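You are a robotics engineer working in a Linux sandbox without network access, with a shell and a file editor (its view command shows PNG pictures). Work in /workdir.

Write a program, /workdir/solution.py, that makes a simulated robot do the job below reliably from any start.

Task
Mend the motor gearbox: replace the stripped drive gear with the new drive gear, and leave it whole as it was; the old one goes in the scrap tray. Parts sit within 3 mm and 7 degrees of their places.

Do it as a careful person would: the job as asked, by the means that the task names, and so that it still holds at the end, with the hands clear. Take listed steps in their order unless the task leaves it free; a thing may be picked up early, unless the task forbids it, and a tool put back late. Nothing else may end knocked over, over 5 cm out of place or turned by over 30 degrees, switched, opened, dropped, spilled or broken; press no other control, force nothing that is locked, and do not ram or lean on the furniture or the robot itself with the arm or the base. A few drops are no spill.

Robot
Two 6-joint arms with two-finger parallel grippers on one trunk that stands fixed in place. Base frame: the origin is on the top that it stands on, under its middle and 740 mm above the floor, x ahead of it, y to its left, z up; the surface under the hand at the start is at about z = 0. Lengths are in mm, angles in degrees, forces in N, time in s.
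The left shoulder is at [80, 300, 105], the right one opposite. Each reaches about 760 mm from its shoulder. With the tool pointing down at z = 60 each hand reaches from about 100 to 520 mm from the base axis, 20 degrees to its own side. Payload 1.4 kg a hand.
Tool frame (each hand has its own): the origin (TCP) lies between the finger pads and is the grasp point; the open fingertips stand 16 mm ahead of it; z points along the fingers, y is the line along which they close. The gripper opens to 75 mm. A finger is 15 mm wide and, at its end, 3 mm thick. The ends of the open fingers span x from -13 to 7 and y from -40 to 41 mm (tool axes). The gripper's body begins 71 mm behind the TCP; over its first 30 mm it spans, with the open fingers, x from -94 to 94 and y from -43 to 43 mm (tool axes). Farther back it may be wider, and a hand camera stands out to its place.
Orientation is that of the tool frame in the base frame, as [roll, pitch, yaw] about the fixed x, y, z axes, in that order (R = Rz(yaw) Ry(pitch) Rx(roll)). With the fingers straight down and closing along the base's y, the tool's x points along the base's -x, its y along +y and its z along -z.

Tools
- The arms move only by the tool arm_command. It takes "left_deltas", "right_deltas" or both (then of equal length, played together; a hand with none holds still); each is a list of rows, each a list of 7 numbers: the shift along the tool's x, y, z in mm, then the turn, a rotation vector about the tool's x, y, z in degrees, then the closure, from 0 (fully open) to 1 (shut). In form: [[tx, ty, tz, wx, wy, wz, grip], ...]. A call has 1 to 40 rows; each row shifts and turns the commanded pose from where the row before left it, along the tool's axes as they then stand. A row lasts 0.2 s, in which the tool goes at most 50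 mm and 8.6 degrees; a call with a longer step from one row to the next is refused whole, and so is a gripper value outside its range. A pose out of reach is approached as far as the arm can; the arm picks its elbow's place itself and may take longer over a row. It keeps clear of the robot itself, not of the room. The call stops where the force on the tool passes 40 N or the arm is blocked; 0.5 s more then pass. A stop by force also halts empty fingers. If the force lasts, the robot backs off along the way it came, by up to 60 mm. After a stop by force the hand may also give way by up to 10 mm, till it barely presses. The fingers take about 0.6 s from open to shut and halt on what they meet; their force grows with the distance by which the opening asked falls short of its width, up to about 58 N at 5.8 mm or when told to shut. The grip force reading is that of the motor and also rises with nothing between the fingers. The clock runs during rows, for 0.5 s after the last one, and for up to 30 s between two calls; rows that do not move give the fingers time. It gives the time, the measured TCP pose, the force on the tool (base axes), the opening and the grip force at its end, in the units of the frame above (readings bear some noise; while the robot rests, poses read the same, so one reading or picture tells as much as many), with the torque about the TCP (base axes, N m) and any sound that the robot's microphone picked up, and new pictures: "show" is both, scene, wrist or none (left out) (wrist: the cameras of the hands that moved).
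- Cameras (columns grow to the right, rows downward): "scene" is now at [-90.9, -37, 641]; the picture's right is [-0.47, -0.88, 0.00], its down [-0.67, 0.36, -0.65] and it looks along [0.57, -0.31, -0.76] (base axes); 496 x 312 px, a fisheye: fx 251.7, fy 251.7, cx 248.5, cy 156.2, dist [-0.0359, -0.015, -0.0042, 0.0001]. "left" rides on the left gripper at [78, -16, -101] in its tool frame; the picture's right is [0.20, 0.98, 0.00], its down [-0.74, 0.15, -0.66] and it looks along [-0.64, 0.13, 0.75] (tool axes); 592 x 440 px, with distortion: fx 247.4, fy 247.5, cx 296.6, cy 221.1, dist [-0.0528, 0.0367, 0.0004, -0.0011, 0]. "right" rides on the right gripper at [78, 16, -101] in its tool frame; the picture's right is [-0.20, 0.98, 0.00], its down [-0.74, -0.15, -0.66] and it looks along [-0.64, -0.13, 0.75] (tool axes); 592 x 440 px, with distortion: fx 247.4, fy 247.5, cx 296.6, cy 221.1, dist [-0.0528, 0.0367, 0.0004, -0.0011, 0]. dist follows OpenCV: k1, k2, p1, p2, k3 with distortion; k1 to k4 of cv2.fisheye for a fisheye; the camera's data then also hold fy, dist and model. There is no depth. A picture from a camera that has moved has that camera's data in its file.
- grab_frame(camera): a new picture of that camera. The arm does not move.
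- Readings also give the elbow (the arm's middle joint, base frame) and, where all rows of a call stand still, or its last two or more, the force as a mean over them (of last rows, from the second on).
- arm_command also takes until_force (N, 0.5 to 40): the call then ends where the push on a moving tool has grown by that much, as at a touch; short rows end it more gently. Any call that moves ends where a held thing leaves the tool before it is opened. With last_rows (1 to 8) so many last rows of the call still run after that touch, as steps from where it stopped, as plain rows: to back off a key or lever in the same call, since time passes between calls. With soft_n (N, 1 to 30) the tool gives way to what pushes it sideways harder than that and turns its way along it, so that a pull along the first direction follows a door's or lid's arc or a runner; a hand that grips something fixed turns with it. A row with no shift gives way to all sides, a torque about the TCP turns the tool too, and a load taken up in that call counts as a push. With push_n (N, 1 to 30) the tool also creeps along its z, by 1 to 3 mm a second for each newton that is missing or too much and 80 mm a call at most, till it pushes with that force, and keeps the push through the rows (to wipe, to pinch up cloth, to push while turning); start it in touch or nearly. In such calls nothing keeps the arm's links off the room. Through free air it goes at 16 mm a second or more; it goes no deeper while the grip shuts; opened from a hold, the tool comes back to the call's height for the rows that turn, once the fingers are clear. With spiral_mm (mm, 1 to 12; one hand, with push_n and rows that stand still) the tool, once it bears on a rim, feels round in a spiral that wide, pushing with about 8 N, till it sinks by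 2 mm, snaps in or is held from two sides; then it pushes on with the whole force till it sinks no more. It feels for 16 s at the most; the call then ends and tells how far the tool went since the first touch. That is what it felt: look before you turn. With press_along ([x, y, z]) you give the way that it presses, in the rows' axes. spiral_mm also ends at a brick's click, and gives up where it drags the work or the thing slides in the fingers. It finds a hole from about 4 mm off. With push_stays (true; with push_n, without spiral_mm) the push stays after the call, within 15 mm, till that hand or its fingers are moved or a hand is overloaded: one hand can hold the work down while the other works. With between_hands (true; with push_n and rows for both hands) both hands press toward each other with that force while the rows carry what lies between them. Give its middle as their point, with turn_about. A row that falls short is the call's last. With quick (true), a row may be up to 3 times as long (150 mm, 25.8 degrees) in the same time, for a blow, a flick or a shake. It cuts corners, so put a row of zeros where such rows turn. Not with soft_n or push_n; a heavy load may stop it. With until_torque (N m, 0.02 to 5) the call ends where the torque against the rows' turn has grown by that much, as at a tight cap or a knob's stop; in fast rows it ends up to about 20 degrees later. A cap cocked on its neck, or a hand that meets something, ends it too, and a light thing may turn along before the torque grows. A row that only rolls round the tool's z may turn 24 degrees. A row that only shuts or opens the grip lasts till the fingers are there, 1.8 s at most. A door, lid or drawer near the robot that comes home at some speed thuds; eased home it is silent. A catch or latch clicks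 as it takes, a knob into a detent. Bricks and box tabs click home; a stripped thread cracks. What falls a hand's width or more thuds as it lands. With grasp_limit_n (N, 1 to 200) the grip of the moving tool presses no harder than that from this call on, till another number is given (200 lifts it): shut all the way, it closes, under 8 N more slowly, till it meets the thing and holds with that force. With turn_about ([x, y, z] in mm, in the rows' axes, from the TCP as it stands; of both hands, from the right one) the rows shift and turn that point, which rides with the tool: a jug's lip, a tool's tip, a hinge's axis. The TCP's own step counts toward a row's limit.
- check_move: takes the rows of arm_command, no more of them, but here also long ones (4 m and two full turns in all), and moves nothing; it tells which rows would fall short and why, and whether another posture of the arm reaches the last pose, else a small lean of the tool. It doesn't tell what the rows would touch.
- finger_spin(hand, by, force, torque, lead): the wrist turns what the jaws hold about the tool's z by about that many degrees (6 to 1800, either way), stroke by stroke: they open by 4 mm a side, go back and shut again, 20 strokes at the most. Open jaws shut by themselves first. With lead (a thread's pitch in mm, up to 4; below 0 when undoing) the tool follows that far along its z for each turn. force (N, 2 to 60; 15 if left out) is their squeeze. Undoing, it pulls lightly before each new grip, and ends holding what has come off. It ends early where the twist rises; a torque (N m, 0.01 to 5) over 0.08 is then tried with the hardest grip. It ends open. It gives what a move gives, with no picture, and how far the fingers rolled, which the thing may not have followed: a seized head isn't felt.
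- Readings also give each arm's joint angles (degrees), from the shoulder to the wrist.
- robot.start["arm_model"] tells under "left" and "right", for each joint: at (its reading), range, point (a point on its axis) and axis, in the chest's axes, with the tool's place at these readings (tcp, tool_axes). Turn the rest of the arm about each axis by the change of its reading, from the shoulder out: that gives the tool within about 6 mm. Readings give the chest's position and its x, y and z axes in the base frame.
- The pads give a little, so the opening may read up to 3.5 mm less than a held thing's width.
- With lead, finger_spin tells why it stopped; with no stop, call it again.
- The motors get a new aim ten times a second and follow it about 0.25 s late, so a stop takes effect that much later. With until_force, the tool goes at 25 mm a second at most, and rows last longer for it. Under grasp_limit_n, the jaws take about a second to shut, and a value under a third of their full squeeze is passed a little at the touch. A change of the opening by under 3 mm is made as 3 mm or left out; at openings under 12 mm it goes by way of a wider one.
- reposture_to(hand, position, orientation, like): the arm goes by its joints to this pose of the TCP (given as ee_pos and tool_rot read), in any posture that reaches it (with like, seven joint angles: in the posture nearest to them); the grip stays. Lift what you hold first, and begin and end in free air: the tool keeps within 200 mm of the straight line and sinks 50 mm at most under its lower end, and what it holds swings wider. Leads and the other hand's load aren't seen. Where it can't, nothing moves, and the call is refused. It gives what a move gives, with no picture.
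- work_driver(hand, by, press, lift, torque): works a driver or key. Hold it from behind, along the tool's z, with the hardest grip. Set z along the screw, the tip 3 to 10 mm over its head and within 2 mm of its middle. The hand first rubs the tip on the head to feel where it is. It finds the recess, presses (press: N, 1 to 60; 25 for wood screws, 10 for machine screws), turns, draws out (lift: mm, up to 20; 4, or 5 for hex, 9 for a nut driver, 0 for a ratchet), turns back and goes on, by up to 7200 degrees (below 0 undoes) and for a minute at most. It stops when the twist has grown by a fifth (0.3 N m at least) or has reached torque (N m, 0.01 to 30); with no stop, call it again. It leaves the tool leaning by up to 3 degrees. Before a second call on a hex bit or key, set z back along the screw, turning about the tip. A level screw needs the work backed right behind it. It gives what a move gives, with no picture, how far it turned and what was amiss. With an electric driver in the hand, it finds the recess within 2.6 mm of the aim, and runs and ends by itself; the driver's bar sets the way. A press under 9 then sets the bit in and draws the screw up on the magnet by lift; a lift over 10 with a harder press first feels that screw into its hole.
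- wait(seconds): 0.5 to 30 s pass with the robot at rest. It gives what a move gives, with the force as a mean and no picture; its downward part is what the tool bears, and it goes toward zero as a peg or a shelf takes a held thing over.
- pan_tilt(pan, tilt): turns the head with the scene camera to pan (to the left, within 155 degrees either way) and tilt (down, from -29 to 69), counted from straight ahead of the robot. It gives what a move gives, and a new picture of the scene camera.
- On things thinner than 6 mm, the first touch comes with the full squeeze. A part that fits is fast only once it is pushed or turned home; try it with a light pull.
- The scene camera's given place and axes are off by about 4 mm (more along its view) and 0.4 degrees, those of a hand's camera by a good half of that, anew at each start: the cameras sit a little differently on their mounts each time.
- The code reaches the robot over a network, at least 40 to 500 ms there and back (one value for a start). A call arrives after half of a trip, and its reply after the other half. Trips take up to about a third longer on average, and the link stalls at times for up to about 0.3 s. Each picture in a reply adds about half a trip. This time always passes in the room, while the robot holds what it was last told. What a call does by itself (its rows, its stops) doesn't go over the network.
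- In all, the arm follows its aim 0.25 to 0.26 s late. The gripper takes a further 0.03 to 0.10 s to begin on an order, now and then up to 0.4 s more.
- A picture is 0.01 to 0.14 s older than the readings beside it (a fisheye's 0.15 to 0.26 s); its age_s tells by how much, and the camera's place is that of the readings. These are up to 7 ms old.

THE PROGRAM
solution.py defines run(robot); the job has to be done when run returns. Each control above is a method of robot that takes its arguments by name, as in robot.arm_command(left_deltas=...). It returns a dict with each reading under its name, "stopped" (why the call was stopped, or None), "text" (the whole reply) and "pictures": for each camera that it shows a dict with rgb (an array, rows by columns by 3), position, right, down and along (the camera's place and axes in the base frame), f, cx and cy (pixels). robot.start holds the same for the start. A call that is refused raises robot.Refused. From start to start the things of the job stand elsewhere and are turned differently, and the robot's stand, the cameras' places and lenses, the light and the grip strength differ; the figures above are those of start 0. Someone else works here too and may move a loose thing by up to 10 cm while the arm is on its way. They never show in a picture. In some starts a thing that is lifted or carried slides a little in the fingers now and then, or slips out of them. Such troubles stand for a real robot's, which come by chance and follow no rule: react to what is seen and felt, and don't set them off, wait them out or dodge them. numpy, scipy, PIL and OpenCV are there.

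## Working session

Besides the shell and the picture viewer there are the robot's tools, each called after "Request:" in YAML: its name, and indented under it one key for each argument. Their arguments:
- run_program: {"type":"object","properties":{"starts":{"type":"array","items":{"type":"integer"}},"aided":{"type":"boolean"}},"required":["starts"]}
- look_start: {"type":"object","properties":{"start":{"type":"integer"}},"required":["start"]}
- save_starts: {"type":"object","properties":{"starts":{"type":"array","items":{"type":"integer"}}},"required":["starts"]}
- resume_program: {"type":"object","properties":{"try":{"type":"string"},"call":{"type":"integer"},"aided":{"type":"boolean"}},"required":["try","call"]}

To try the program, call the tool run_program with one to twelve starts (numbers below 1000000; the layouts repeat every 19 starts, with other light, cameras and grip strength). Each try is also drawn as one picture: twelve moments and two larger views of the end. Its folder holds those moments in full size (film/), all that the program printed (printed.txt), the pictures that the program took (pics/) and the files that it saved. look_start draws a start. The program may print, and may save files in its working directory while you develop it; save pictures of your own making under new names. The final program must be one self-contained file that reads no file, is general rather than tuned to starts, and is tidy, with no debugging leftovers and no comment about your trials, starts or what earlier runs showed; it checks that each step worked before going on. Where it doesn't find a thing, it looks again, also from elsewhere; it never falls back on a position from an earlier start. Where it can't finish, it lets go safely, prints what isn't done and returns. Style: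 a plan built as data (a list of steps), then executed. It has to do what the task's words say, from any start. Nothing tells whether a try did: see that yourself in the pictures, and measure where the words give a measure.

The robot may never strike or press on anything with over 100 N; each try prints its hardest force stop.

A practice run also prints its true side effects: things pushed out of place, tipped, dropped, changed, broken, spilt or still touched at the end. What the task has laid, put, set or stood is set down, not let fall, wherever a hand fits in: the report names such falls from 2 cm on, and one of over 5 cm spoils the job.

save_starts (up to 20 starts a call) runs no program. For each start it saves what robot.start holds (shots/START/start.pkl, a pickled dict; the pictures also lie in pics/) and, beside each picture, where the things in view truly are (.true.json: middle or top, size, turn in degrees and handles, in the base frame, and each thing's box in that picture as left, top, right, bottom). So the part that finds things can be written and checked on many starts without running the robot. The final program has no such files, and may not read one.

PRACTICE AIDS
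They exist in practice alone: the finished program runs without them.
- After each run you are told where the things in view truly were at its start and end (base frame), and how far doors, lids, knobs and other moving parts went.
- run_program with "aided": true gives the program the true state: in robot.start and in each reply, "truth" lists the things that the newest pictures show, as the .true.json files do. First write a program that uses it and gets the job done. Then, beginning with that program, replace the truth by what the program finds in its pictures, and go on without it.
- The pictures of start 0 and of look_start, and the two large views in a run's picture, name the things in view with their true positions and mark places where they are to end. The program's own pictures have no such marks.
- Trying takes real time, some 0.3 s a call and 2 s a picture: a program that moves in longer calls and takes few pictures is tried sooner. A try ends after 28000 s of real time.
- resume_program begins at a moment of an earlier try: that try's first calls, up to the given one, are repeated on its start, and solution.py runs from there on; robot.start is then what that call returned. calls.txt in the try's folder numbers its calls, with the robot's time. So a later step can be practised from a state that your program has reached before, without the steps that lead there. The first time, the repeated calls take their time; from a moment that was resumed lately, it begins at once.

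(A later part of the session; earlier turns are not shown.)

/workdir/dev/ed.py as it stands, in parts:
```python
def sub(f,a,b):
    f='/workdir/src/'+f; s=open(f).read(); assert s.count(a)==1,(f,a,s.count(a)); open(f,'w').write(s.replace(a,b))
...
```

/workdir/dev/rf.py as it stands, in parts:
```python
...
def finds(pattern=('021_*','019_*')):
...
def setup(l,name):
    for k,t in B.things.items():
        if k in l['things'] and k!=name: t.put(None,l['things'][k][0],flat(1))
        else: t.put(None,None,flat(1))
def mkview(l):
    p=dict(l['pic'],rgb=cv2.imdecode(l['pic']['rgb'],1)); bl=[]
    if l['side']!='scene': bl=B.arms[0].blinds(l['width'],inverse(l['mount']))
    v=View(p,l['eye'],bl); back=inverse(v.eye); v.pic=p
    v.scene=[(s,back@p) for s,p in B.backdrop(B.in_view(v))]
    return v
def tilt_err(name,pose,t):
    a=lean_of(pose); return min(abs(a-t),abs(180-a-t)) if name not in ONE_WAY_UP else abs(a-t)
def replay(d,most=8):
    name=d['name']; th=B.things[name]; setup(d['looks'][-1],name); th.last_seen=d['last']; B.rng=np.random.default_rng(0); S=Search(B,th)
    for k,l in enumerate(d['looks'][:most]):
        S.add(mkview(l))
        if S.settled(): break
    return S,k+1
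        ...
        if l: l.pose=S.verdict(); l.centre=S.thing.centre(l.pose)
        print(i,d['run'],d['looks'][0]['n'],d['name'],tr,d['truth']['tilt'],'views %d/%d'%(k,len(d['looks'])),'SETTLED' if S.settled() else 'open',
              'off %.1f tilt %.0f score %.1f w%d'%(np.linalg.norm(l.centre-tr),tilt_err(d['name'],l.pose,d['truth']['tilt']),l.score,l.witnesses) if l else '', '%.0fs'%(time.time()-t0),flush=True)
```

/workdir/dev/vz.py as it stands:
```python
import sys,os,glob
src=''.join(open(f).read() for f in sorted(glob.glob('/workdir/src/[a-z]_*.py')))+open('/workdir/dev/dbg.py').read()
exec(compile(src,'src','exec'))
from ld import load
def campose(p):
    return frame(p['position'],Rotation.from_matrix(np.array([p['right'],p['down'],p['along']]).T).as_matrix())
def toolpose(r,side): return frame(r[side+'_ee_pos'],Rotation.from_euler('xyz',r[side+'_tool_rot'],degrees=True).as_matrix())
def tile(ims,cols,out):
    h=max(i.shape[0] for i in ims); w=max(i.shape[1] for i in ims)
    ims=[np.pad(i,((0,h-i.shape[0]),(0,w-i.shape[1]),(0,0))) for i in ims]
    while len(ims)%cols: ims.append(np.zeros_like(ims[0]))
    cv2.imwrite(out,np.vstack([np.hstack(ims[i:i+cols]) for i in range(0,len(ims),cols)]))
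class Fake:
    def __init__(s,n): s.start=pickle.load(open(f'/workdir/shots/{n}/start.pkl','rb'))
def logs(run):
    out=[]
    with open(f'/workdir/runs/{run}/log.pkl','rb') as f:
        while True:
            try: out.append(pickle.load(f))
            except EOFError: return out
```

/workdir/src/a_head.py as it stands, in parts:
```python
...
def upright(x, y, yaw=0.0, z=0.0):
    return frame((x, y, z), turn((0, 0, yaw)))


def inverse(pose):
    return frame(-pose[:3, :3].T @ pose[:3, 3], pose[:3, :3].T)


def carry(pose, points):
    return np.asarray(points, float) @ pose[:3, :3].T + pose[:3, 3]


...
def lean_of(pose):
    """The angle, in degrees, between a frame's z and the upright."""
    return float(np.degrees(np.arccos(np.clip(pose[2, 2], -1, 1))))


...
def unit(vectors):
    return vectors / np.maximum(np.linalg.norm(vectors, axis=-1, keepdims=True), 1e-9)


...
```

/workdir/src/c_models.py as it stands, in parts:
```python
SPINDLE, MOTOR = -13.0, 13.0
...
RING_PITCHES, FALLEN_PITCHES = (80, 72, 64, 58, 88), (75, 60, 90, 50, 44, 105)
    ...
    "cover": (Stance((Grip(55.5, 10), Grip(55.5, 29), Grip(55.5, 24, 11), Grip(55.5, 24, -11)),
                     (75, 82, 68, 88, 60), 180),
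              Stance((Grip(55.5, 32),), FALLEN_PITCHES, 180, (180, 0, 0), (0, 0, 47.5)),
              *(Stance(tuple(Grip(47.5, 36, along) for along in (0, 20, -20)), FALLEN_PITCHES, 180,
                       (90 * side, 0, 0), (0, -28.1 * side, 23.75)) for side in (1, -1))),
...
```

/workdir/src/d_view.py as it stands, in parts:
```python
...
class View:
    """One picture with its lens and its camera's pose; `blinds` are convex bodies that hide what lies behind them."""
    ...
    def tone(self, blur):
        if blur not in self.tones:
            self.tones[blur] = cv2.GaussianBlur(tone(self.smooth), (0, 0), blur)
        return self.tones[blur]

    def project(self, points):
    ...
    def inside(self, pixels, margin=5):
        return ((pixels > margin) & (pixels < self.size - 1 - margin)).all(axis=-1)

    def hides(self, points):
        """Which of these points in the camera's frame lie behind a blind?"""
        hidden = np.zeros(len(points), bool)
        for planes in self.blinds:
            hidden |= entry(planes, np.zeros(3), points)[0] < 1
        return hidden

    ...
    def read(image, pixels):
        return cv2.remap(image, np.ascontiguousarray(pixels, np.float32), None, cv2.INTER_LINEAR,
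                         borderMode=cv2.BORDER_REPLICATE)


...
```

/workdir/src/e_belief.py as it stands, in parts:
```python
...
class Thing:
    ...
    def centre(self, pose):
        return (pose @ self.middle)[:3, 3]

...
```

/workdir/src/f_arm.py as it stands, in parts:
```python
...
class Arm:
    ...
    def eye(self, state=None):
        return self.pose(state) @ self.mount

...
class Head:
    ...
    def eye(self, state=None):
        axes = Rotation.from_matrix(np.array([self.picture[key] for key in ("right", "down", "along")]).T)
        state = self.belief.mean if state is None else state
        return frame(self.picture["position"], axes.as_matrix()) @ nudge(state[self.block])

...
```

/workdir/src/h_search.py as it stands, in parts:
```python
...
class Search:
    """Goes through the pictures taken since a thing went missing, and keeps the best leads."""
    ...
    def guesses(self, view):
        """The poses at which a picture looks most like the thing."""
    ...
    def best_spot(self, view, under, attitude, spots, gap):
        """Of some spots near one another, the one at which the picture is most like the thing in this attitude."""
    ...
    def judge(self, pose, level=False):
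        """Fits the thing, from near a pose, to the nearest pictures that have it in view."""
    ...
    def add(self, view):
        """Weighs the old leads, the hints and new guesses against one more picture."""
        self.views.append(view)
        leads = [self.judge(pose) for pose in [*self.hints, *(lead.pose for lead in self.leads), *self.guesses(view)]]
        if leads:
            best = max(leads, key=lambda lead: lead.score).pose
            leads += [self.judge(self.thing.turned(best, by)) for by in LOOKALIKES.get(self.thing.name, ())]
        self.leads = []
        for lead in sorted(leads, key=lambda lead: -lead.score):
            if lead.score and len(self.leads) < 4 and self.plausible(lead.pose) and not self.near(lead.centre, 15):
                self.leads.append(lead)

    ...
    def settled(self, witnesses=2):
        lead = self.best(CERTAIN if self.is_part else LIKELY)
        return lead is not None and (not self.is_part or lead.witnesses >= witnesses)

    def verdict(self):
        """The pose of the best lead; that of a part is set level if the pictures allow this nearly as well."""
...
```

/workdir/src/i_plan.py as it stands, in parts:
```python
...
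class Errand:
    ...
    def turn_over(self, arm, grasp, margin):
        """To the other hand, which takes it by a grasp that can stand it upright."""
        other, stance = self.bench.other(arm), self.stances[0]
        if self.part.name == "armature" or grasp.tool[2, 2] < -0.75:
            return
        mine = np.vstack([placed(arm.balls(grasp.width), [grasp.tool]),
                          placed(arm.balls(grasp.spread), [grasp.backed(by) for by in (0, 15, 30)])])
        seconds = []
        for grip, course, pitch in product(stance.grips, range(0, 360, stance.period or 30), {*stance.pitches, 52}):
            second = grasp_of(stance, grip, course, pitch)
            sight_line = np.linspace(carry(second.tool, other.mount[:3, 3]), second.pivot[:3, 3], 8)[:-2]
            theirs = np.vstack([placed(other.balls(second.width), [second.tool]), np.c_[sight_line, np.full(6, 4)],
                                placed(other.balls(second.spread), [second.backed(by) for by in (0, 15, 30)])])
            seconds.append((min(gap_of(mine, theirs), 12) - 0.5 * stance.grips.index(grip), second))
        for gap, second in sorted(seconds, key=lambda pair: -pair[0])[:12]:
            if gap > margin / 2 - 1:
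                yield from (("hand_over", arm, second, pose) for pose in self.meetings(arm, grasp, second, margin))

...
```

View /tmp/m.png

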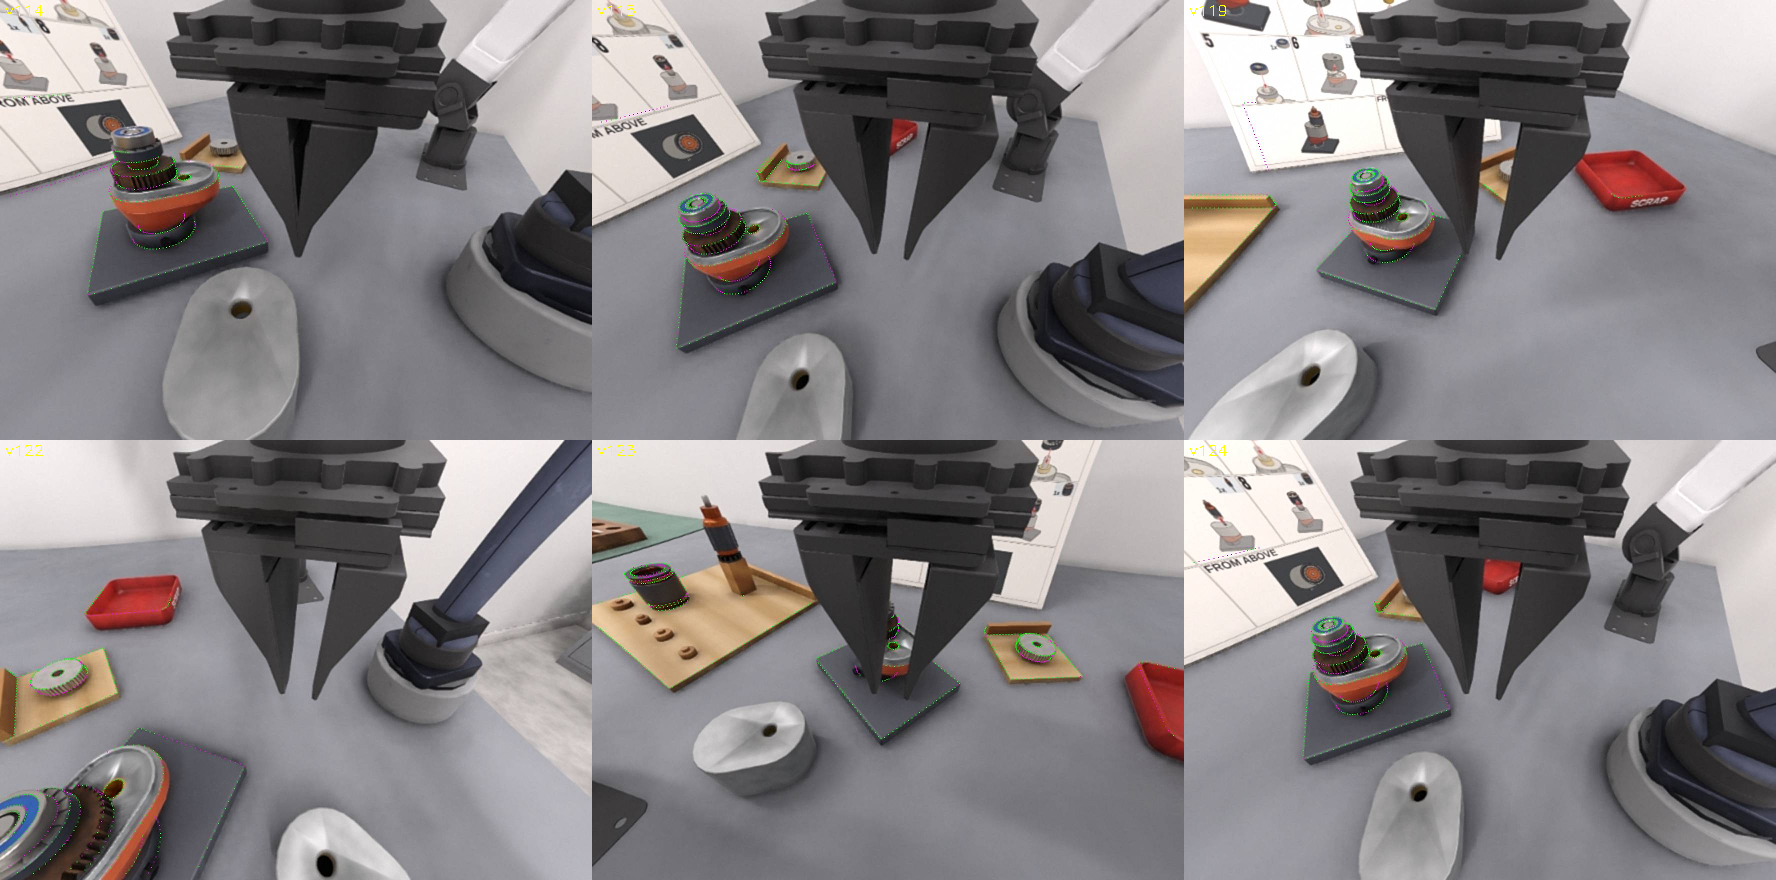

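```bash
cd /workdir/dev; export OMP_NUM_THREADS=1; export PYTHONPATH=.:$PYTHONPATH; rm -f /tmp/rf.pkl; python - <<'EOF'
from rf import *
F=finds(('019_*','020_*','021_*','023_*','026_*','027_*','028_*','016_*','017_*','018_*'))
for i,d in enumerate(F):
    if d['name']=='cover': print(i,d['run'],d['looks'][0]['n'],len(d['looks']),d['truth'] and (d['truth']['centre'],d['truth']['tilt']))
import collections
print(collections.Counter(d['name'] for d in F))
print([ (d['name'],len(d['looks'])) for d in F if len(d['looks'])>5])
EOF
```

```text
Traceback (most recent call last):
  File "<stdin>", line 2, in <module>
  File "/workdir/dev/rf.py", line 8, in finds
    L=[d for tag,d in logs(os.path.basename(run)) if tag=='look']
                      ~~~~^^^^^^^^^^^^^^^^^^^^^^^
  File "/workdir/dev/vz.py", line 17, in logs
    with open(f'/workdir/runs/{run}/log.pkl','rb') as f:
         ~~~~^^^^^^^^^^^^^^^^^^^^^^^^^^^^^^^^^^^^^
FileNotFoundError: [Errno 2] No such file or directory: '/workdir/runs/018_start0/log.pkl'
```

```bash
cd /workdir/dev; export OMP_NUM_THREADS=1; export PYTHONPATH=.:$PYTHONPATH; rm -f /tmp/rf.pkl; sed -i "s#^        L=\[d for tag,d in logs(os.path.basename(run))#        if not os.path.exists(run+'/log.pkl'): continue\n&#" rf.py; python - <<'EOF'
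from rf import *
F=finds(('019_*','020_*','021_*','023_*','026_*','027_*','028_*','016_*','017_*'))
for i,d in enumerate(F):
    if d['name']=='cover': print(i,d['run'],d['looks'][0]['n'],len(d['looks']),d['truth'] and (d['truth']['centre'],d['truth']['tilt']))
import collections
print(collections.Counter(d['name'] for d in F))
print([ (i,d['run'],d['name'],len(d['looks'])) for i,d in enumerate(F) if len(d['looks'])>5])
EOF
```

```text
4 017_start28 103 2 ([283.0, 124.0, 87.0], 12)
10 017_start29 93 10 ([337.0, 252.0, 37.0], 157)
11 017_start29 130 2 ([201.0, -2.0, 24.0], 0)
16 017_start30 77 2 ([335.0, 269.0, 33.0], 0)
22 017_start31 64 3 ([236.0, 325.0, 39.0], 90)
23 017_start31 85 2 ([200.0, -1.0, 24.0], 180)
24 017_start31 106 2 ([328.0, 342.0, 33.0], 0)
30 017_start32 75 22 ([361.0, 350.0, 113.0], 48)
37 017_start33 98 6 ([220.0, 159.0, 24.0], 180)
38 017_start33 129 2 ([200.0, -2.0, 24.0], 0)
43 017_start34 74 5 ([338.0, 108.0, 30.0], 171)
44 017_start34 109 2 ([331.0, 181.0, 33.0], 0)
50 017_start35 111 2 ([310.0, 329.0, 33.0], 0)
100 021_start52 248 3 ([355.0, 215.0, 29.0], 10)
113 021_start55 164 4 ([314.0, 295.0, 33.0], 17)
114 021_start55 172 5 ([320.0, 276.0, 28.0], 90)
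115 021_start55 196 2 ([202.0, -3.0, 24.0], 0)
119 021_start56 244 7 ([225.0, 273.0, 30.0], 93)
120 021_start56 276 2 ([203.0, 1.0, 24.0], 0)
140 023_start71 332 3 ([336.0, 336.0, 37.0], 90)
141 023_start71 355 2 ([202.0, -2.0, 24.0], 180)
142 023_start71 382 3 ([263.0, 403.0, 33.0], 0)
177 023_start74 93 4 ([331.0, 303.0, 37.0], 90)
178 023_start74 118 2 ([201.0, -2.0, 24.0], 180)
179 023_start74 136 2 ([239.0, 444.0, 33.0], 0)
182 023_start75 50 2 ([254.0, 135.0, 86.0], 0)
225 027_start76 183 3 ([224.0, 432.0, 33.0], 0)
231 027_start79 144 2 ([238.0, 439.0, 33.0], 0)
234 027_start80 200 3 ([208.0, -29.0, 24.0], 0)
242 027_start85 194 2 ([303.0, 326.0, 33.0], 0)
251 028_start76 102 2 ([216.0, 376.0, 33.0], 0)
252 028_start76 110 2 ([220.0, 355.0, 33.0], 0)
253 028_start76 111 2 ([220.0, 355.0, 33.0], 0)
254 028_start76 112 3 ([220.0, 355.0, 33.0], 0)
255 028_start76 122 3 ([229.0, 365.0, 33.0], 0)
257 028_start77 87 2 ([332.0, 336.0, 33.0], 0)
258 028_start77 94 2 ([359.0, 307.0, 33.0], 0)
260 028_start79 87 2 ([244.0, 326.0, 33.0], 0)
261 028_start79 93 2 ([245.0, 354.0, 33.0], 0)
262 028_start79 94 2 ([245.0, 354.0, 33.0], 0)
263 028_start79 95 3 ([245.0, 354.0, 33.0], 0)
264 028_start79 106 3 ([245.0, 341.0, 33.0], 0)
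266 028_start81 113 8 ([148.0, -4.0, 24.0], 0)
267 028_start81 133 6 ([181.0, -73.0, 24.0], 0)
271 028_start82 105 3 ([141.0, 28.0, 24.0], 0)
272 028_start82 114 11 ([153.0, 135.0, 24.0], 0)
276 028_start85 108 2 ([154.0, -6.0, 24.0], 0)
277 028_start85 118 17 ([193.0, -75.0, 24.0], 0)
Counter({'bearing': 61, 'cover': 48, 'ratchet': 43, 'spacer': 39, 'armature': 38, 'coil': 31, 'new gear': 14, 'old gear': 7})
[(10, '017_start29', 'cover', 10), (21, '017_start31', 'armature', 8), (30, '017_start32', 'cover', 22), (37, '017_start33', 'cover', 6), (77, '021_start49', 'new gear', 7), (86, '021_start50', 'spacer', 9), (99, '021_start52', 'armature', 23), (119, '021_start56', 'cover', 7), (126, '021_start56', 'old gear', 7), (143, '023_start71', 'bearing', 36), (146, '023_start71', 'bearing', 30), (154, '023_start72', 'armature', 6), (159, '023_start72', 'bearing', 26), (204, '023_start79', 'coil', 8), (207, '023_start79', 'coil', 26), (210, '023_start79', 'armature', 17), (211, '023_start79', 'armature', 17), (212, '023_start79', 'armature', 28), (228, '027_start76', 'spacer', 8), (239, '027_start80', 'spacer', 6), (246, '027_start85', 'spacer', 9), (266, '028_start81', 'cover', 8), (267, '028_start81', 'cover', 6), (272, '028_start82', 'cover', 11), (277, '028_start85', 'cover', 17)]
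```

```bash
cd /workdir/dev; export OMP_NUM_THREADS=1; export PYTHONPATH=.:$PYTHONPATH; python - <<'EOF'
from rf import *
F=finds()
for i in (266,267,271,272,276,277): print(F[i]['truth'])
ims=[]
for i in (266,267,277):
    for l in F[i]['looks'][:4]:
        im=cv2.imdecode(l['pic']['rgb'],1); v=View(dict(l['pic'],rgb=im),l['eye']); px=v.project(carry(inverse(l['eye']),F[i]['truth']['centre']))
        im=im[:,:,::-1].copy(); cv2.circle(im,tuple(px.astype(int).tolist()),4,(0,0,255),1); cv2.putText(im,'%d %d'%(i,l['n']),(5,15),0,0.5,(0,255,255),1); ims.append(im)
tile(ims,4,'/tmp/m.png')
im=cv2.imread('/tmp/m.png'); cv2.imwrite('/tmp/m.png',cv2.resize(im,None,fx=0.8,fy=0.8,interpolation=cv2.INTER_AREA))
EOF
```

```text
{'name': 'gear cover', 'centre': [148.0, -4.0, 24.0], 'size': [79.0, 56.0, 48.0], 'yaw': -70.0, 'tilt': 0, 'foot_top_z': [0.0, 48.0]}
{'name': 'gear cover', 'centre': [181.0, -73.0, 24.0], 'size': [79.0, 56.0, 48.0], 'yaw': -80.0, 'tilt': 0, 'foot_top_z': [0.0, 48.0]}
{'name': 'gear cover', 'centre': [141.0, 28.0, 24.0], 'size': [79.0, 56.0, 48.0], 'yaw': -73.0, 'tilt': 0, 'foot_top_z': [0.0, 48.0]}
{'name': 'gear cover', 'centre': [153.0, 135.0, 24.0], 'size': [79.0, 56.0, 48.0], 'yaw': -59.0, 'tilt': 0, 'foot_top_z': [0.0, 48.0]}
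{'name': 'gear cover', 'centre': [154.0, -6.0, 24.0], 'size': [79.0, 56.0, 48.0], 'yaw': -69.0, 'tilt': 0, 'foot_top_z': [0.0, 48.0]}
{'name': 'gear cover', 'centre': [193.0, -75.0, 24.0], 'size': [79.0, 56.0, 48.0], 'yaw': -71.0, 'tilt': 0, 'foot_top_z': [0.0, 48.0]}
```

View /tmp/m.png

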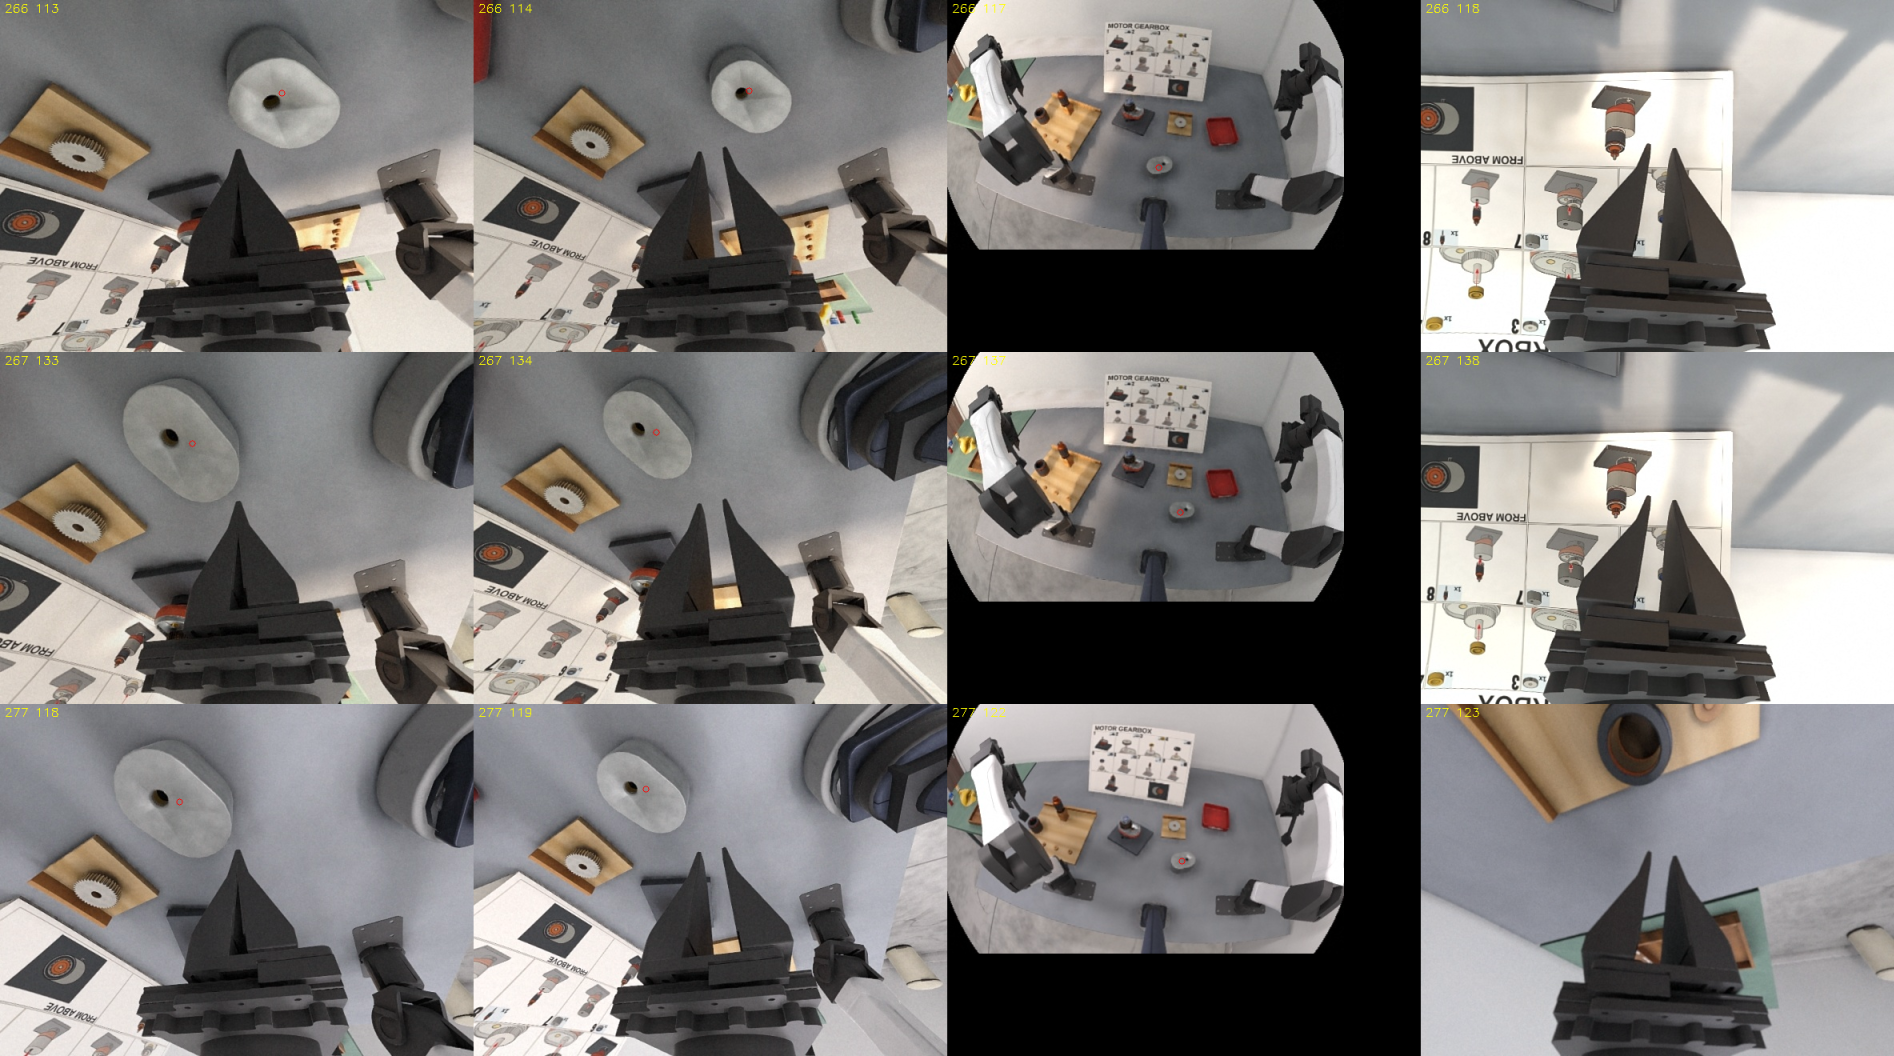

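```bash
cd /workdir/dev; export OMP_NUM_THREADS=1; export PYTHONPATH=.:$PYTHONPATH; cat > cg.py <<'EOF'
from rf import *
for f in sys.argv[1:]: exec(open(f).read())
F=finds()
for i in (266,267,272,277,271,276):
    d=F[i]; th=B.things['cover']; setup(d['looks'][-1],'cover'); th.last_seen=None
    t=d['truth']
    for l in d['looks'][:3]:
        S=Search(B,th); v=mkview(l); S.views.append(v)
        res=[]
        for flip in (0,180):
            pose=upright(*t['centre'][:2],t['yaw']+flip); L=S.judge(pose)
            spots=np.array([[t['centre'][0]+dx,t['centre'][1]+dy,0] for dx in range(-6,7,2) for dy in range(-6,7,2)],float)
            dist=np.linalg.norm(carry(inverse(v.eye),t['centre'])); gap=np.clip(th.radius*v.focal[0]/dist/6,2,5).round()
            g=[S.best_spot(v,[],upright(0,0,t['yaw']+flip+dy),spots,gap)[0] for dy in (0,8,15)]
            res.append('judge %.1f off %.1f guess %s'%(L.score,np.linalg.norm(L.centre-t['centre']),np.round(g,2)))
        got=[]; bs=S.best_spot
        def spy(*a): r=bs(*a); got.append(r); return r
        S.best_spot=spy; S.guesses(v); got.sort(key=lambda r:-r[0])
        near=[(k,round(s,2),round(lean_of(p))) for k,(s,p) in enumerate(got) if np.linalg.norm(th.centre(p)-t['centre'])<15][:3]
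        print(i,l['n'],l['side'],'gap',gap,res,'top',np.round([g[0] for g in got[:12:3]],2),'near',near,flush=True)
EOF
python cg.py
```

```text
266 113 right gap 5.0 ['judge 5.0 off 2.0 guess [1.78 1.99 1.76]', 'judge 3.6 off 2.0 guess [1.25 1.   0.82]'] top [1.52 1.37 1.3  1.28] near [(16, np.float32(1.16), 0), (32, np.float64(1.04), 90), (42, np.float32(1.01), 0)]
266 114 right gap 5.0 ['judge 6.6 off 3.4 guess [1.86 2.09 1.83]', 'judge 3.8 off 3.2 guess [1.42 1.31 1.26]'] top [1.79 1.48 1.42 1.36] near [(9, np.float32(1.36), 0), (16, np.float32(1.23), 0), (35, np.float32(1.09), 90)]
266 117 scene gap 3.0 ['judge 3.5 off 2.0 guess [1.38 1.53 1.53]', 'judge 1.8 off 2.0 guess [1.34 1.22 1.22]'] top [1.81 1.8  1.75 1.63] near [(33, np.float64(1.42), 90), (50, np.float64(1.33), 90), (85, np.float64(1.18), 0)]
267 133 right gap 5.0 ['judge 6.7 off 1.9 guess [1.87 1.46 1.62]', 'judge 4.8 off 1.9 guess [0.98 0.95 0.87]'] top [1.74 1.51 1.42 1.29] near [(40, np.float32(1.0), 0), (65, np.float32(0.91), 90), (98, np.float32(0.84), 90)]
267 134 right gap 5.0 ['judge 4.4 off 1.7 guess [1.91 2.05 1.64]', 'judge 2.7 off 1.7 guess [1.35 1.15 1.19]'] top [1.68 1.56 1.48 1.42] near [(21, np.float32(1.11), 0), (26, np.float32(1.09), 0), (37, np.float32(1.02), 90)]
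267 137 scene gap 3.0 ['judge 3.3 off 2.3 guess [1.44 1.49 1.4 ]', 'judge 2.1 off 2.1 guess [1.02 1.19 1.14]'] top [1.79 1.76 1.74 1.65] near [(27, np.float64(1.43), 90), (68, np.float64(1.26), 0), (89, np.float64(1.18), 90)]
272 114 left gap 5.0 ['judge 6.3 off 1.8 guess [1.95 1.8  1.54]', 'judge 2.8 off 1.7 guess [0.86 0.96 0.91]'] top [1.74 1.41 1.39 1.33] near [(5, np.float64(1.4), 90), (9, np.float64(1.33), 90), (120, np.float32(0.78), 0)]
272 115 left gap 5.0 ['judge 4.7 off 2.6 guess [1.95 1.91 1.63]', 'judge 2.3 off 2.6 guess [1.18 1.11 1.02]'] top [1.79 1.61 1.4  1.31] near [(6, np.float32(1.4), 90), (20, np.float64(1.16), 90), (97, np.float32(0.86), 90)]
272 118 scene gap 3.0 ['judge 3.2 off 2.9 guess [1.46 1.35 1.32]', 'judge 1.9 off 2.9 guess [1.39 1.29 1.04]'] top [1.97 1.8  1.73 1.72] near [(5, np.float64(1.74), 90), (55, np.float64(1.36), 90), (67, np.float64(1.3), 90)]
277 118 right gap 5.0 ['judge 5.9 off 3.5 guess [1.86 1.64 1.6 ]', 'judge 3.8 off 3.5 guess [1.2  0.89 0.67]'] top [1.55 1.4  1.26 1.19] near [(21, np.float32(1.08), 90), (66, np.float32(0.89), 0), (78, np.float32(0.86), 0)]
277 119 right gap 5.0 ['judge 5.6 off 3.4 guess [1.97 1.81 1.64]', 'judge 2.8 off 3.3 guess [1.34 1.16 1.22]'] top [1.83 1.47 1.38 1.31] near [(11, np.float32(1.29), 0), (13, np.float32(1.29), 90), (29, np.float32(1.11), 0)]
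277 122 scene gap 3.0 ['judge 3.4 off 3.6 guess [1.46 1.33 1.39]', 'judge 2.1 off 3.3 guess [1.17 1.21 1.28]'] top [1.93 1.77 1.67 1.6 ] near [(48, np.float64(1.38), 90), (52, np.float64(1.37), 90), (60, np.float64(1.33), 0)]
271 105 right gap 5.0 ['judge 2.8 off 2.5 guess [1.88 1.98 1.7 ]', 'judge 1.7 off 2.7 guess [1.42 1.33 1.3 ]'] top [1.32 1.16 1.14 1.1 ] near [(8, np.float32(1.13), 0), (11, np.float32(1.08), 0), (14, np.float32(1.07), 90)]
271 106 right gap 5.0 ['judge 3.1 off 4.9 guess [2.01 2.04 1.82]', 'judge 2.0 off 4.2 guess [1.37 1.49 1.49]'] top [1.48 1.42 1.38 1.26] near [(2, np.float32(1.42), 0), (8, np.float32(1.35), 0), (9, np.float32(1.26), 0)]
271 108 left gap 5.0 ['judge 4.5 off 3.2 guess [1.69 1.75 1.52]', 'judge 2.2 off 3.2 guess [0.85 1.29 0.94]'] top [1.85 1.35 1.29 1.24] near [(6, np.float64(1.29), 90), (13, np.float32(1.2), 90), (22, np.float32(1.12), 0)]
276 108 right gap 5.0 ['judge 3.7 off 3.5 guess [1.8  1.85 1.63]', 'judge 2.6 off 3.5 guess [1.08 1.41 1.11]'] top [1.87 1.37 1.34 1.23] near [(18, np.float32(1.12), 0), (41, np.float32(0.99), 0), (43, np.float64(0.98), 90)]
276 109 right gap 5.0 ['judge 4.7 off 4.2 guess [2.02 2.16 1.9 ]', 'judge 2.6 off 4.1 guess [1.58 1.42 1.48]'] top [1.81 1.57 1.51 1.39] near [(8, np.float32(1.41), 0), (13, np.float32(1.31), 90), (17, np.float32(1.2), 90)]
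```

```bash
cd /workdir/dev; export OMP_NUM_THREADS=1; export PYTHONPATH=.:$PYTHONPATH; cat ed.py; cat > cv.py <<'EOF'
from rf import *
half=int(sys.argv[1])
for f in sys.argv[2:]: exec(open(f).read())
F=[(i,d) for i,d in enumerate(finds()) if d['name']=='cover' and d['truth'] and i not in (252,253,254,261,262,263)][half::2]
for i,d in F:
    t0=time.time(); S,k=replay(d,5); tr=np.array(d['truth']['centre']); l=S.leads[0] if S.leads else None; end=''
    if l:
        l.pose=S.verdict(); l.centre=S.thing.centre(l.pose)
        for v in sorted(S.views,key=lambda v:np.linalg.norm(v.eye[:3,3]-l.centre)):
            back=inverse(v.eye)@l.pose; pts=carry(back,[(x,0,47.5) for x in (MOTOR,-MOTOR)]); px=v.project(pts)
            if pts[:,2].min()>30 and v.inside(px).all() and (-unit(pts)@back[:3,2]).min()>0.4 and not v.hides(pts).any():
                t=v.read(v.tone(1.5),px[None])[0,:,0]; end='end %.2f'%(t[1]-t[0]); break
    print(i,d['run'],tr,d['truth']['tilt'],'views %d/%d'%(k,len(d['looks'])),'SETTLED' if S.settled() else 'open',
          'off %.1f tilt %.0f score %.1f w%d'%(np.linalg.norm(l.centre-tr),tilt_err('cover',l.pose,d['truth']['tilt']),l.score,l.witnesses) if l else '',end,'%.0fs'%(time.time()-t0),flush=True)
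EOF
cp -r ../src ../old/src_v2b
python - <<'EOF'
from ed import *
sub('../src/c_models.py','''                     (75, 82, 68, 88, 60), 180),''','''                     (75, 82, 68, 88, 60), 360),''')
sub('../src/c_models.py','''for along in (0, 20, -20)), FALLEN_PITCHES, 180,''','''for along in (0, 20, -20)), FALLEN_PITCHES, 360,''')
sub('../src/i_plan.py','''        seconds = []
        for grip, course, pitch in product(stance.grips, range(0, 360, stance.period or 30), {*stance.pitches, 52}):''','''        seconds, courses = [], range(0, 360, 180 if stance.period else 30)
        for grip, course, pitch in product(stance.grips, courses, {*stance.pitches, 52}):''')
sub('../src/h_search.py','''        if leads:
            best = max''','''        for _ in range(1 + self.is_part) if leads else ():
            best = max''')
EOF
grep -n "period" ../src/*.py | cut -c1-190
(python cv.py 0 > cv0.txt 2>&1 &  python cv.py 1 > cv1.txt 2>&1; wait); sort -n cv0.txt cv1.txt
```

```text
def sub(f,a,b):
    f='/workdir/src/'+f; s=open(f).read(); assert s.count(a)==1,(f,a,s.count(a)); open(f,'w').write(s.replace(a,b))
def between(f,a,b,new):
    f='/workdir/src/'+f; s=open(f).read(); assert s.count(a)==1,(f,a,s.count(a)); i=s.index(a); j=s.index(b,i+1) if b else len(s); open(f,'w').write(s[:i]+new+s[j:])
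../src/c_models.py:59:    period: int = 0  # the turn about the upright after which it looks the same; nought if it is round
../src/c_models.py:70:def lying(width, level, *grips, period=180):
../src/c_models.py:72:    return Stance((Grip(width, width / 2 - 7), *grips), FALLEN_PITCHES, period, (0, 90, 0), (width / 2, 0, level))
../src/c_models.py:83:                 lying(34.1, 80, Grip(34.1, 13, 16), Grip(21.5, 12, 38), Grip(9.5, 12, -38), period=360)),
../src/g_bench.py:86:        is_round = not STANCES[thing.name][0].period
../src/g_bench.py:94:        height, doubt = self.floors(foot[None, :3, 3])[1][0], (3, 3, 2, 4, 4, 4 * bool(stance.period) + 0.02)
../src/g_bench.py:96:            foot, doubt = upright(*foot[:2, 3], heading(foot[:3, 0]), height), flat(3, 4 * bool(stance.period))
../src/h_search.py:42:            poses += [upright(0, 0, yaw) @ stance.pose() for yaw in range(0, stance.period or 1, step)]
../src/h_search.py:43:            if not stance.period and self.thing.height < 20:
../src/i_plan.py:130:            courses = [] if stance.period else arm.polar(pose[:3, 3])[0] - heading(foot[:3, 0]) + COURSES
../src/i_plan.py:133:            yield from ((arm, grasp) for grasp in islice(fitting, None if every or stance.period else 1))
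../src/i_plan.py:287:        spin_matters = self.keeps_spin() and self.stances[0].period
../src/i_plan.py:293:                  for pitch in stance.pitches for course in ((0, 180) if stance.period else (0,))]
../src/i_plan.py:298:            spins = [0] if stance.period else arm.polar(pose[:3, 3])[0] - heading(pose[:3, 0]) + COURSES[:5]
../src/i_plan.py:342:        seconds, courses = [], range(0, 360, 180 if stance.period else 30)
Still running in the background as job /tmp/bash_jobs.1000/bad35cfc799d (pid 13777).
```

```bash
cd /workdir/dev; sort -n cv0.txt cv1.txt
```

```text
4 017_start28 [283. 124.  87.] 12 views 2/2 SETTLED off 3.7 tilt 0 score 15.0 w2 end 0.96 31s
10 017_start29 [337. 252.  37.] 157 views 5/10 open off 492.8 tilt 73 score 3.0 w0  67s
11 017_start29 [201.  -2.  24.] 0 views 2/2 SETTLED off 1.0 tilt 0 score 8.0 w2 end 0.62 23s
16 017_start30 [335. 269.  33.] 0 views 2/2 SETTLED off 5.9 tilt 0 score 14.3 w2 end 0.55 28s
22 017_start31 [236. 325.  39.] 90 views 3/3 SETTLED off 2.4 tilt 1 score 14.4 w2  41s
23 017_start31 [200.  -1.  24.] 180 views 2/2 SETTLED off 2.4 tilt 0 score 9.6 w2  24s
24 017_start31 [328. 342.  33.] 0 views 2/2 SETTLED off 4.1 tilt 0 score 9.8 w2 end 0.70 25s
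30 017_start32 [361. 350. 113.] 48 views 5/22 open off 307.7 tilt 19 score 4.0 w0  62s
37 017_start33 [220. 159.  24.] 180 views 5/6 open off 212.4 tilt 4 score 1.0 w0  66s
38 017_start33 [200.  -2.  24.] 0 views 2/2 SETTLED off 2.8 tilt 0 score 9.5 w2 end 0.83 21s
43 017_start34 [338. 108.  30.] 171 views 5/5 open off 268.0 tilt 103 score 2.7 w0  69s
44 017_start34 [331. 181.  33.] 0 views 2/2 SETTLED off 4.6 tilt 1 score 9.9 w2 end 0.93 25s
50 017_start35 [310. 329.  33.] 0 views 2/2 SETTLED off 3.1 tilt 0 score 13.4 w2 end 0.63 25s
100 021_start52 [355. 215.  29.] 10 views 3/3 SETTLED off 3.2 tilt 1 score 13.8 w2 end 0.65 41s
113 021_start55 [314. 295.  33.] 17 views 4/4 SETTLED off 3.6 tilt 1 score 21.3 w3 end 0.53 65s
114 021_start55 [320. 276.  28.] 90 views 5/5 SETTLED off 3.7 tilt 1 score 20.3 w4  80s
115 021_start55 [202.  -3.  24.] 0 views 2/2 SETTLED off 2.2 tilt 0 score 8.5 w2 end 0.65 22s
119 021_start56 [225. 273.  30.] 93 views 5/7 open off 652.8 tilt 3 score 1.2 w0  78s
120 021_start56 [203.   1.  24.] 0 views 2/2 SETTLED off 2.2 tilt 0 score 7.6 w2 end 0.64 24s
140 023_start71 [336. 336.  37.] 90 views 3/3 SETTLED off 2.2 tilt 1 score 6.4 w2  45s
141 023_start71 [202.  -2.  24.] 180 views 2/2 SETTLED off 1.3 tilt 0 score 14.3 w2  22s
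142 023_start71 [263. 403.  33.] 0 views 2/3 SETTLED off 2.8 tilt 0 score 10.7 w2 end 0.22 22s
177 023_start74 [331. 303.  37.] 90 views 4/4 SETTLED off 1.1 tilt 1 score 8.3 w3  75s
178 023_start74 [201.  -2.  24.] 180 views 2/2 SETTLED off 1.0 tilt 0 score 12.4 w2  22s
179 023_start74 [239. 444.  33.] 0 views 2/2 open off 1.6 tilt 0 score 4.7 w2 end 0.76 23s
182 023_start75 [254. 135.  86.] 0 views 2/2 SETTLED off 1.7 tilt 0 score 14.3 w2 end 0.80 30s
225 027_start76 [224. 432.  33.] 0 views 3/3 SETTLED off 3.1 tilt 1 score 15.2 w2 end 0.63 42s
231 027_start79 [238. 439.  33.] 0 views 2/2 SETTLED off 3.2 tilt 0 score 13.7 w2 end 0.60 25s
234 027_start80 [208. -29.  24.] 0 views 3/3 SETTLED off 2.3 tilt 0 score 10.1 w3 end 0.81 39s
242 027_start85 [303. 326.  33.] 0 views 2/2 SETTLED off 1.6 tilt 0 score 16.8 w2 end 0.58 27s
251 028_start76 [216. 376.  33.] 0 views 2/2 SETTLED off 3.2 tilt 0 score 12.3 w2 end 0.44 25s
255 028_start76 [229. 365.  33.] 0 views 2/3 SETTLED off 4.5 tilt 0 score 19.8 w2 end 0.63 26s
257 028_start77 [332. 336.  33.] 0 views 2/2 SETTLED off 4.0 tilt 2 score 14.4 w2 end 0.71 27s
258 028_start77 [359. 307.  33.] 0 views 2/2 SETTLED off 3.1 tilt 0 score 7.2 w2 end 0.57 28s
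260 028_start79 [244. 326.  33.] 0 views 2/2 SETTLED off 2.9 tilt 0 score 8.9 w2 end 0.55 29s
264 028_start79 [245. 341.  33.] 0 views 2/3 SETTLED off 4.0 tilt 2 score 9.5 w2 end 0.47 27s
266 028_start81 [148.  -4.  24.] 0 views 2/8 SETTLED off 2.8 tilt 0 score 11.3 w2 end 0.88 23s
267 028_start81 [181. -73.  24.] 0 views 2/6 SETTLED off 2.3 tilt 0 score 11.4 w2 end 0.77 23s
271 028_start82 [141.  28.  24.] 0 views 3/3 SETTLED off 3.2 tilt 1 score 10.4 w3 end 1.02 49s
272 028_start82 [153. 135.  24.] 0 views 2/11 SETTLED off 2.5 tilt 1 score 11.0 w2 end 0.65 27s
276 028_start85 [154.  -6.  24.] 0 views 2/2 SETTLED off 4.2 tilt 0 score 8.7 w2 end 0.91 23s
277 028_start85 [193. -75.  24.] 0 views 2/17 SETTLED off 3.3 tilt 0 score 11.1 w2 end 0.68 25s
```

```bash
cd /workdir/dev; export OMP_NUM_THREADS=1; export PYTHONPATH=.:$PYTHONPATH; python - <<'EOF'
from rf import *
F=finds()
ims=[]
for i in (10,37,43,119):
    for l in F[i]['looks'][:5]:
        im=cv2.imdecode(l['pic']['rgb'],1); v=View(dict(l['pic'],rgb=im),l['eye']); px=v.project(carry(inverse(l['eye']),F[i]['truth']['centre']))
        im=im[:,:,::-1].copy(); cv2.circle(im,tuple(px.astype(int).tolist()),6,(0,0,255),2); cv2.putText(im,'%d %d'%(i,l['n']),(5,15),0,0.5,(0,255,255),1); ims.append(im)
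tile(ims,5,'/tmp/m.png')
im=cv2.imread('/tmp/m.png'); cv2.imwrite('/tmp/m.png',cv2.resize(im,None,fx=0.66,fy=0.66,interpolation=cv2.INTER_AREA))
EOF
```

```text
(no output)
```

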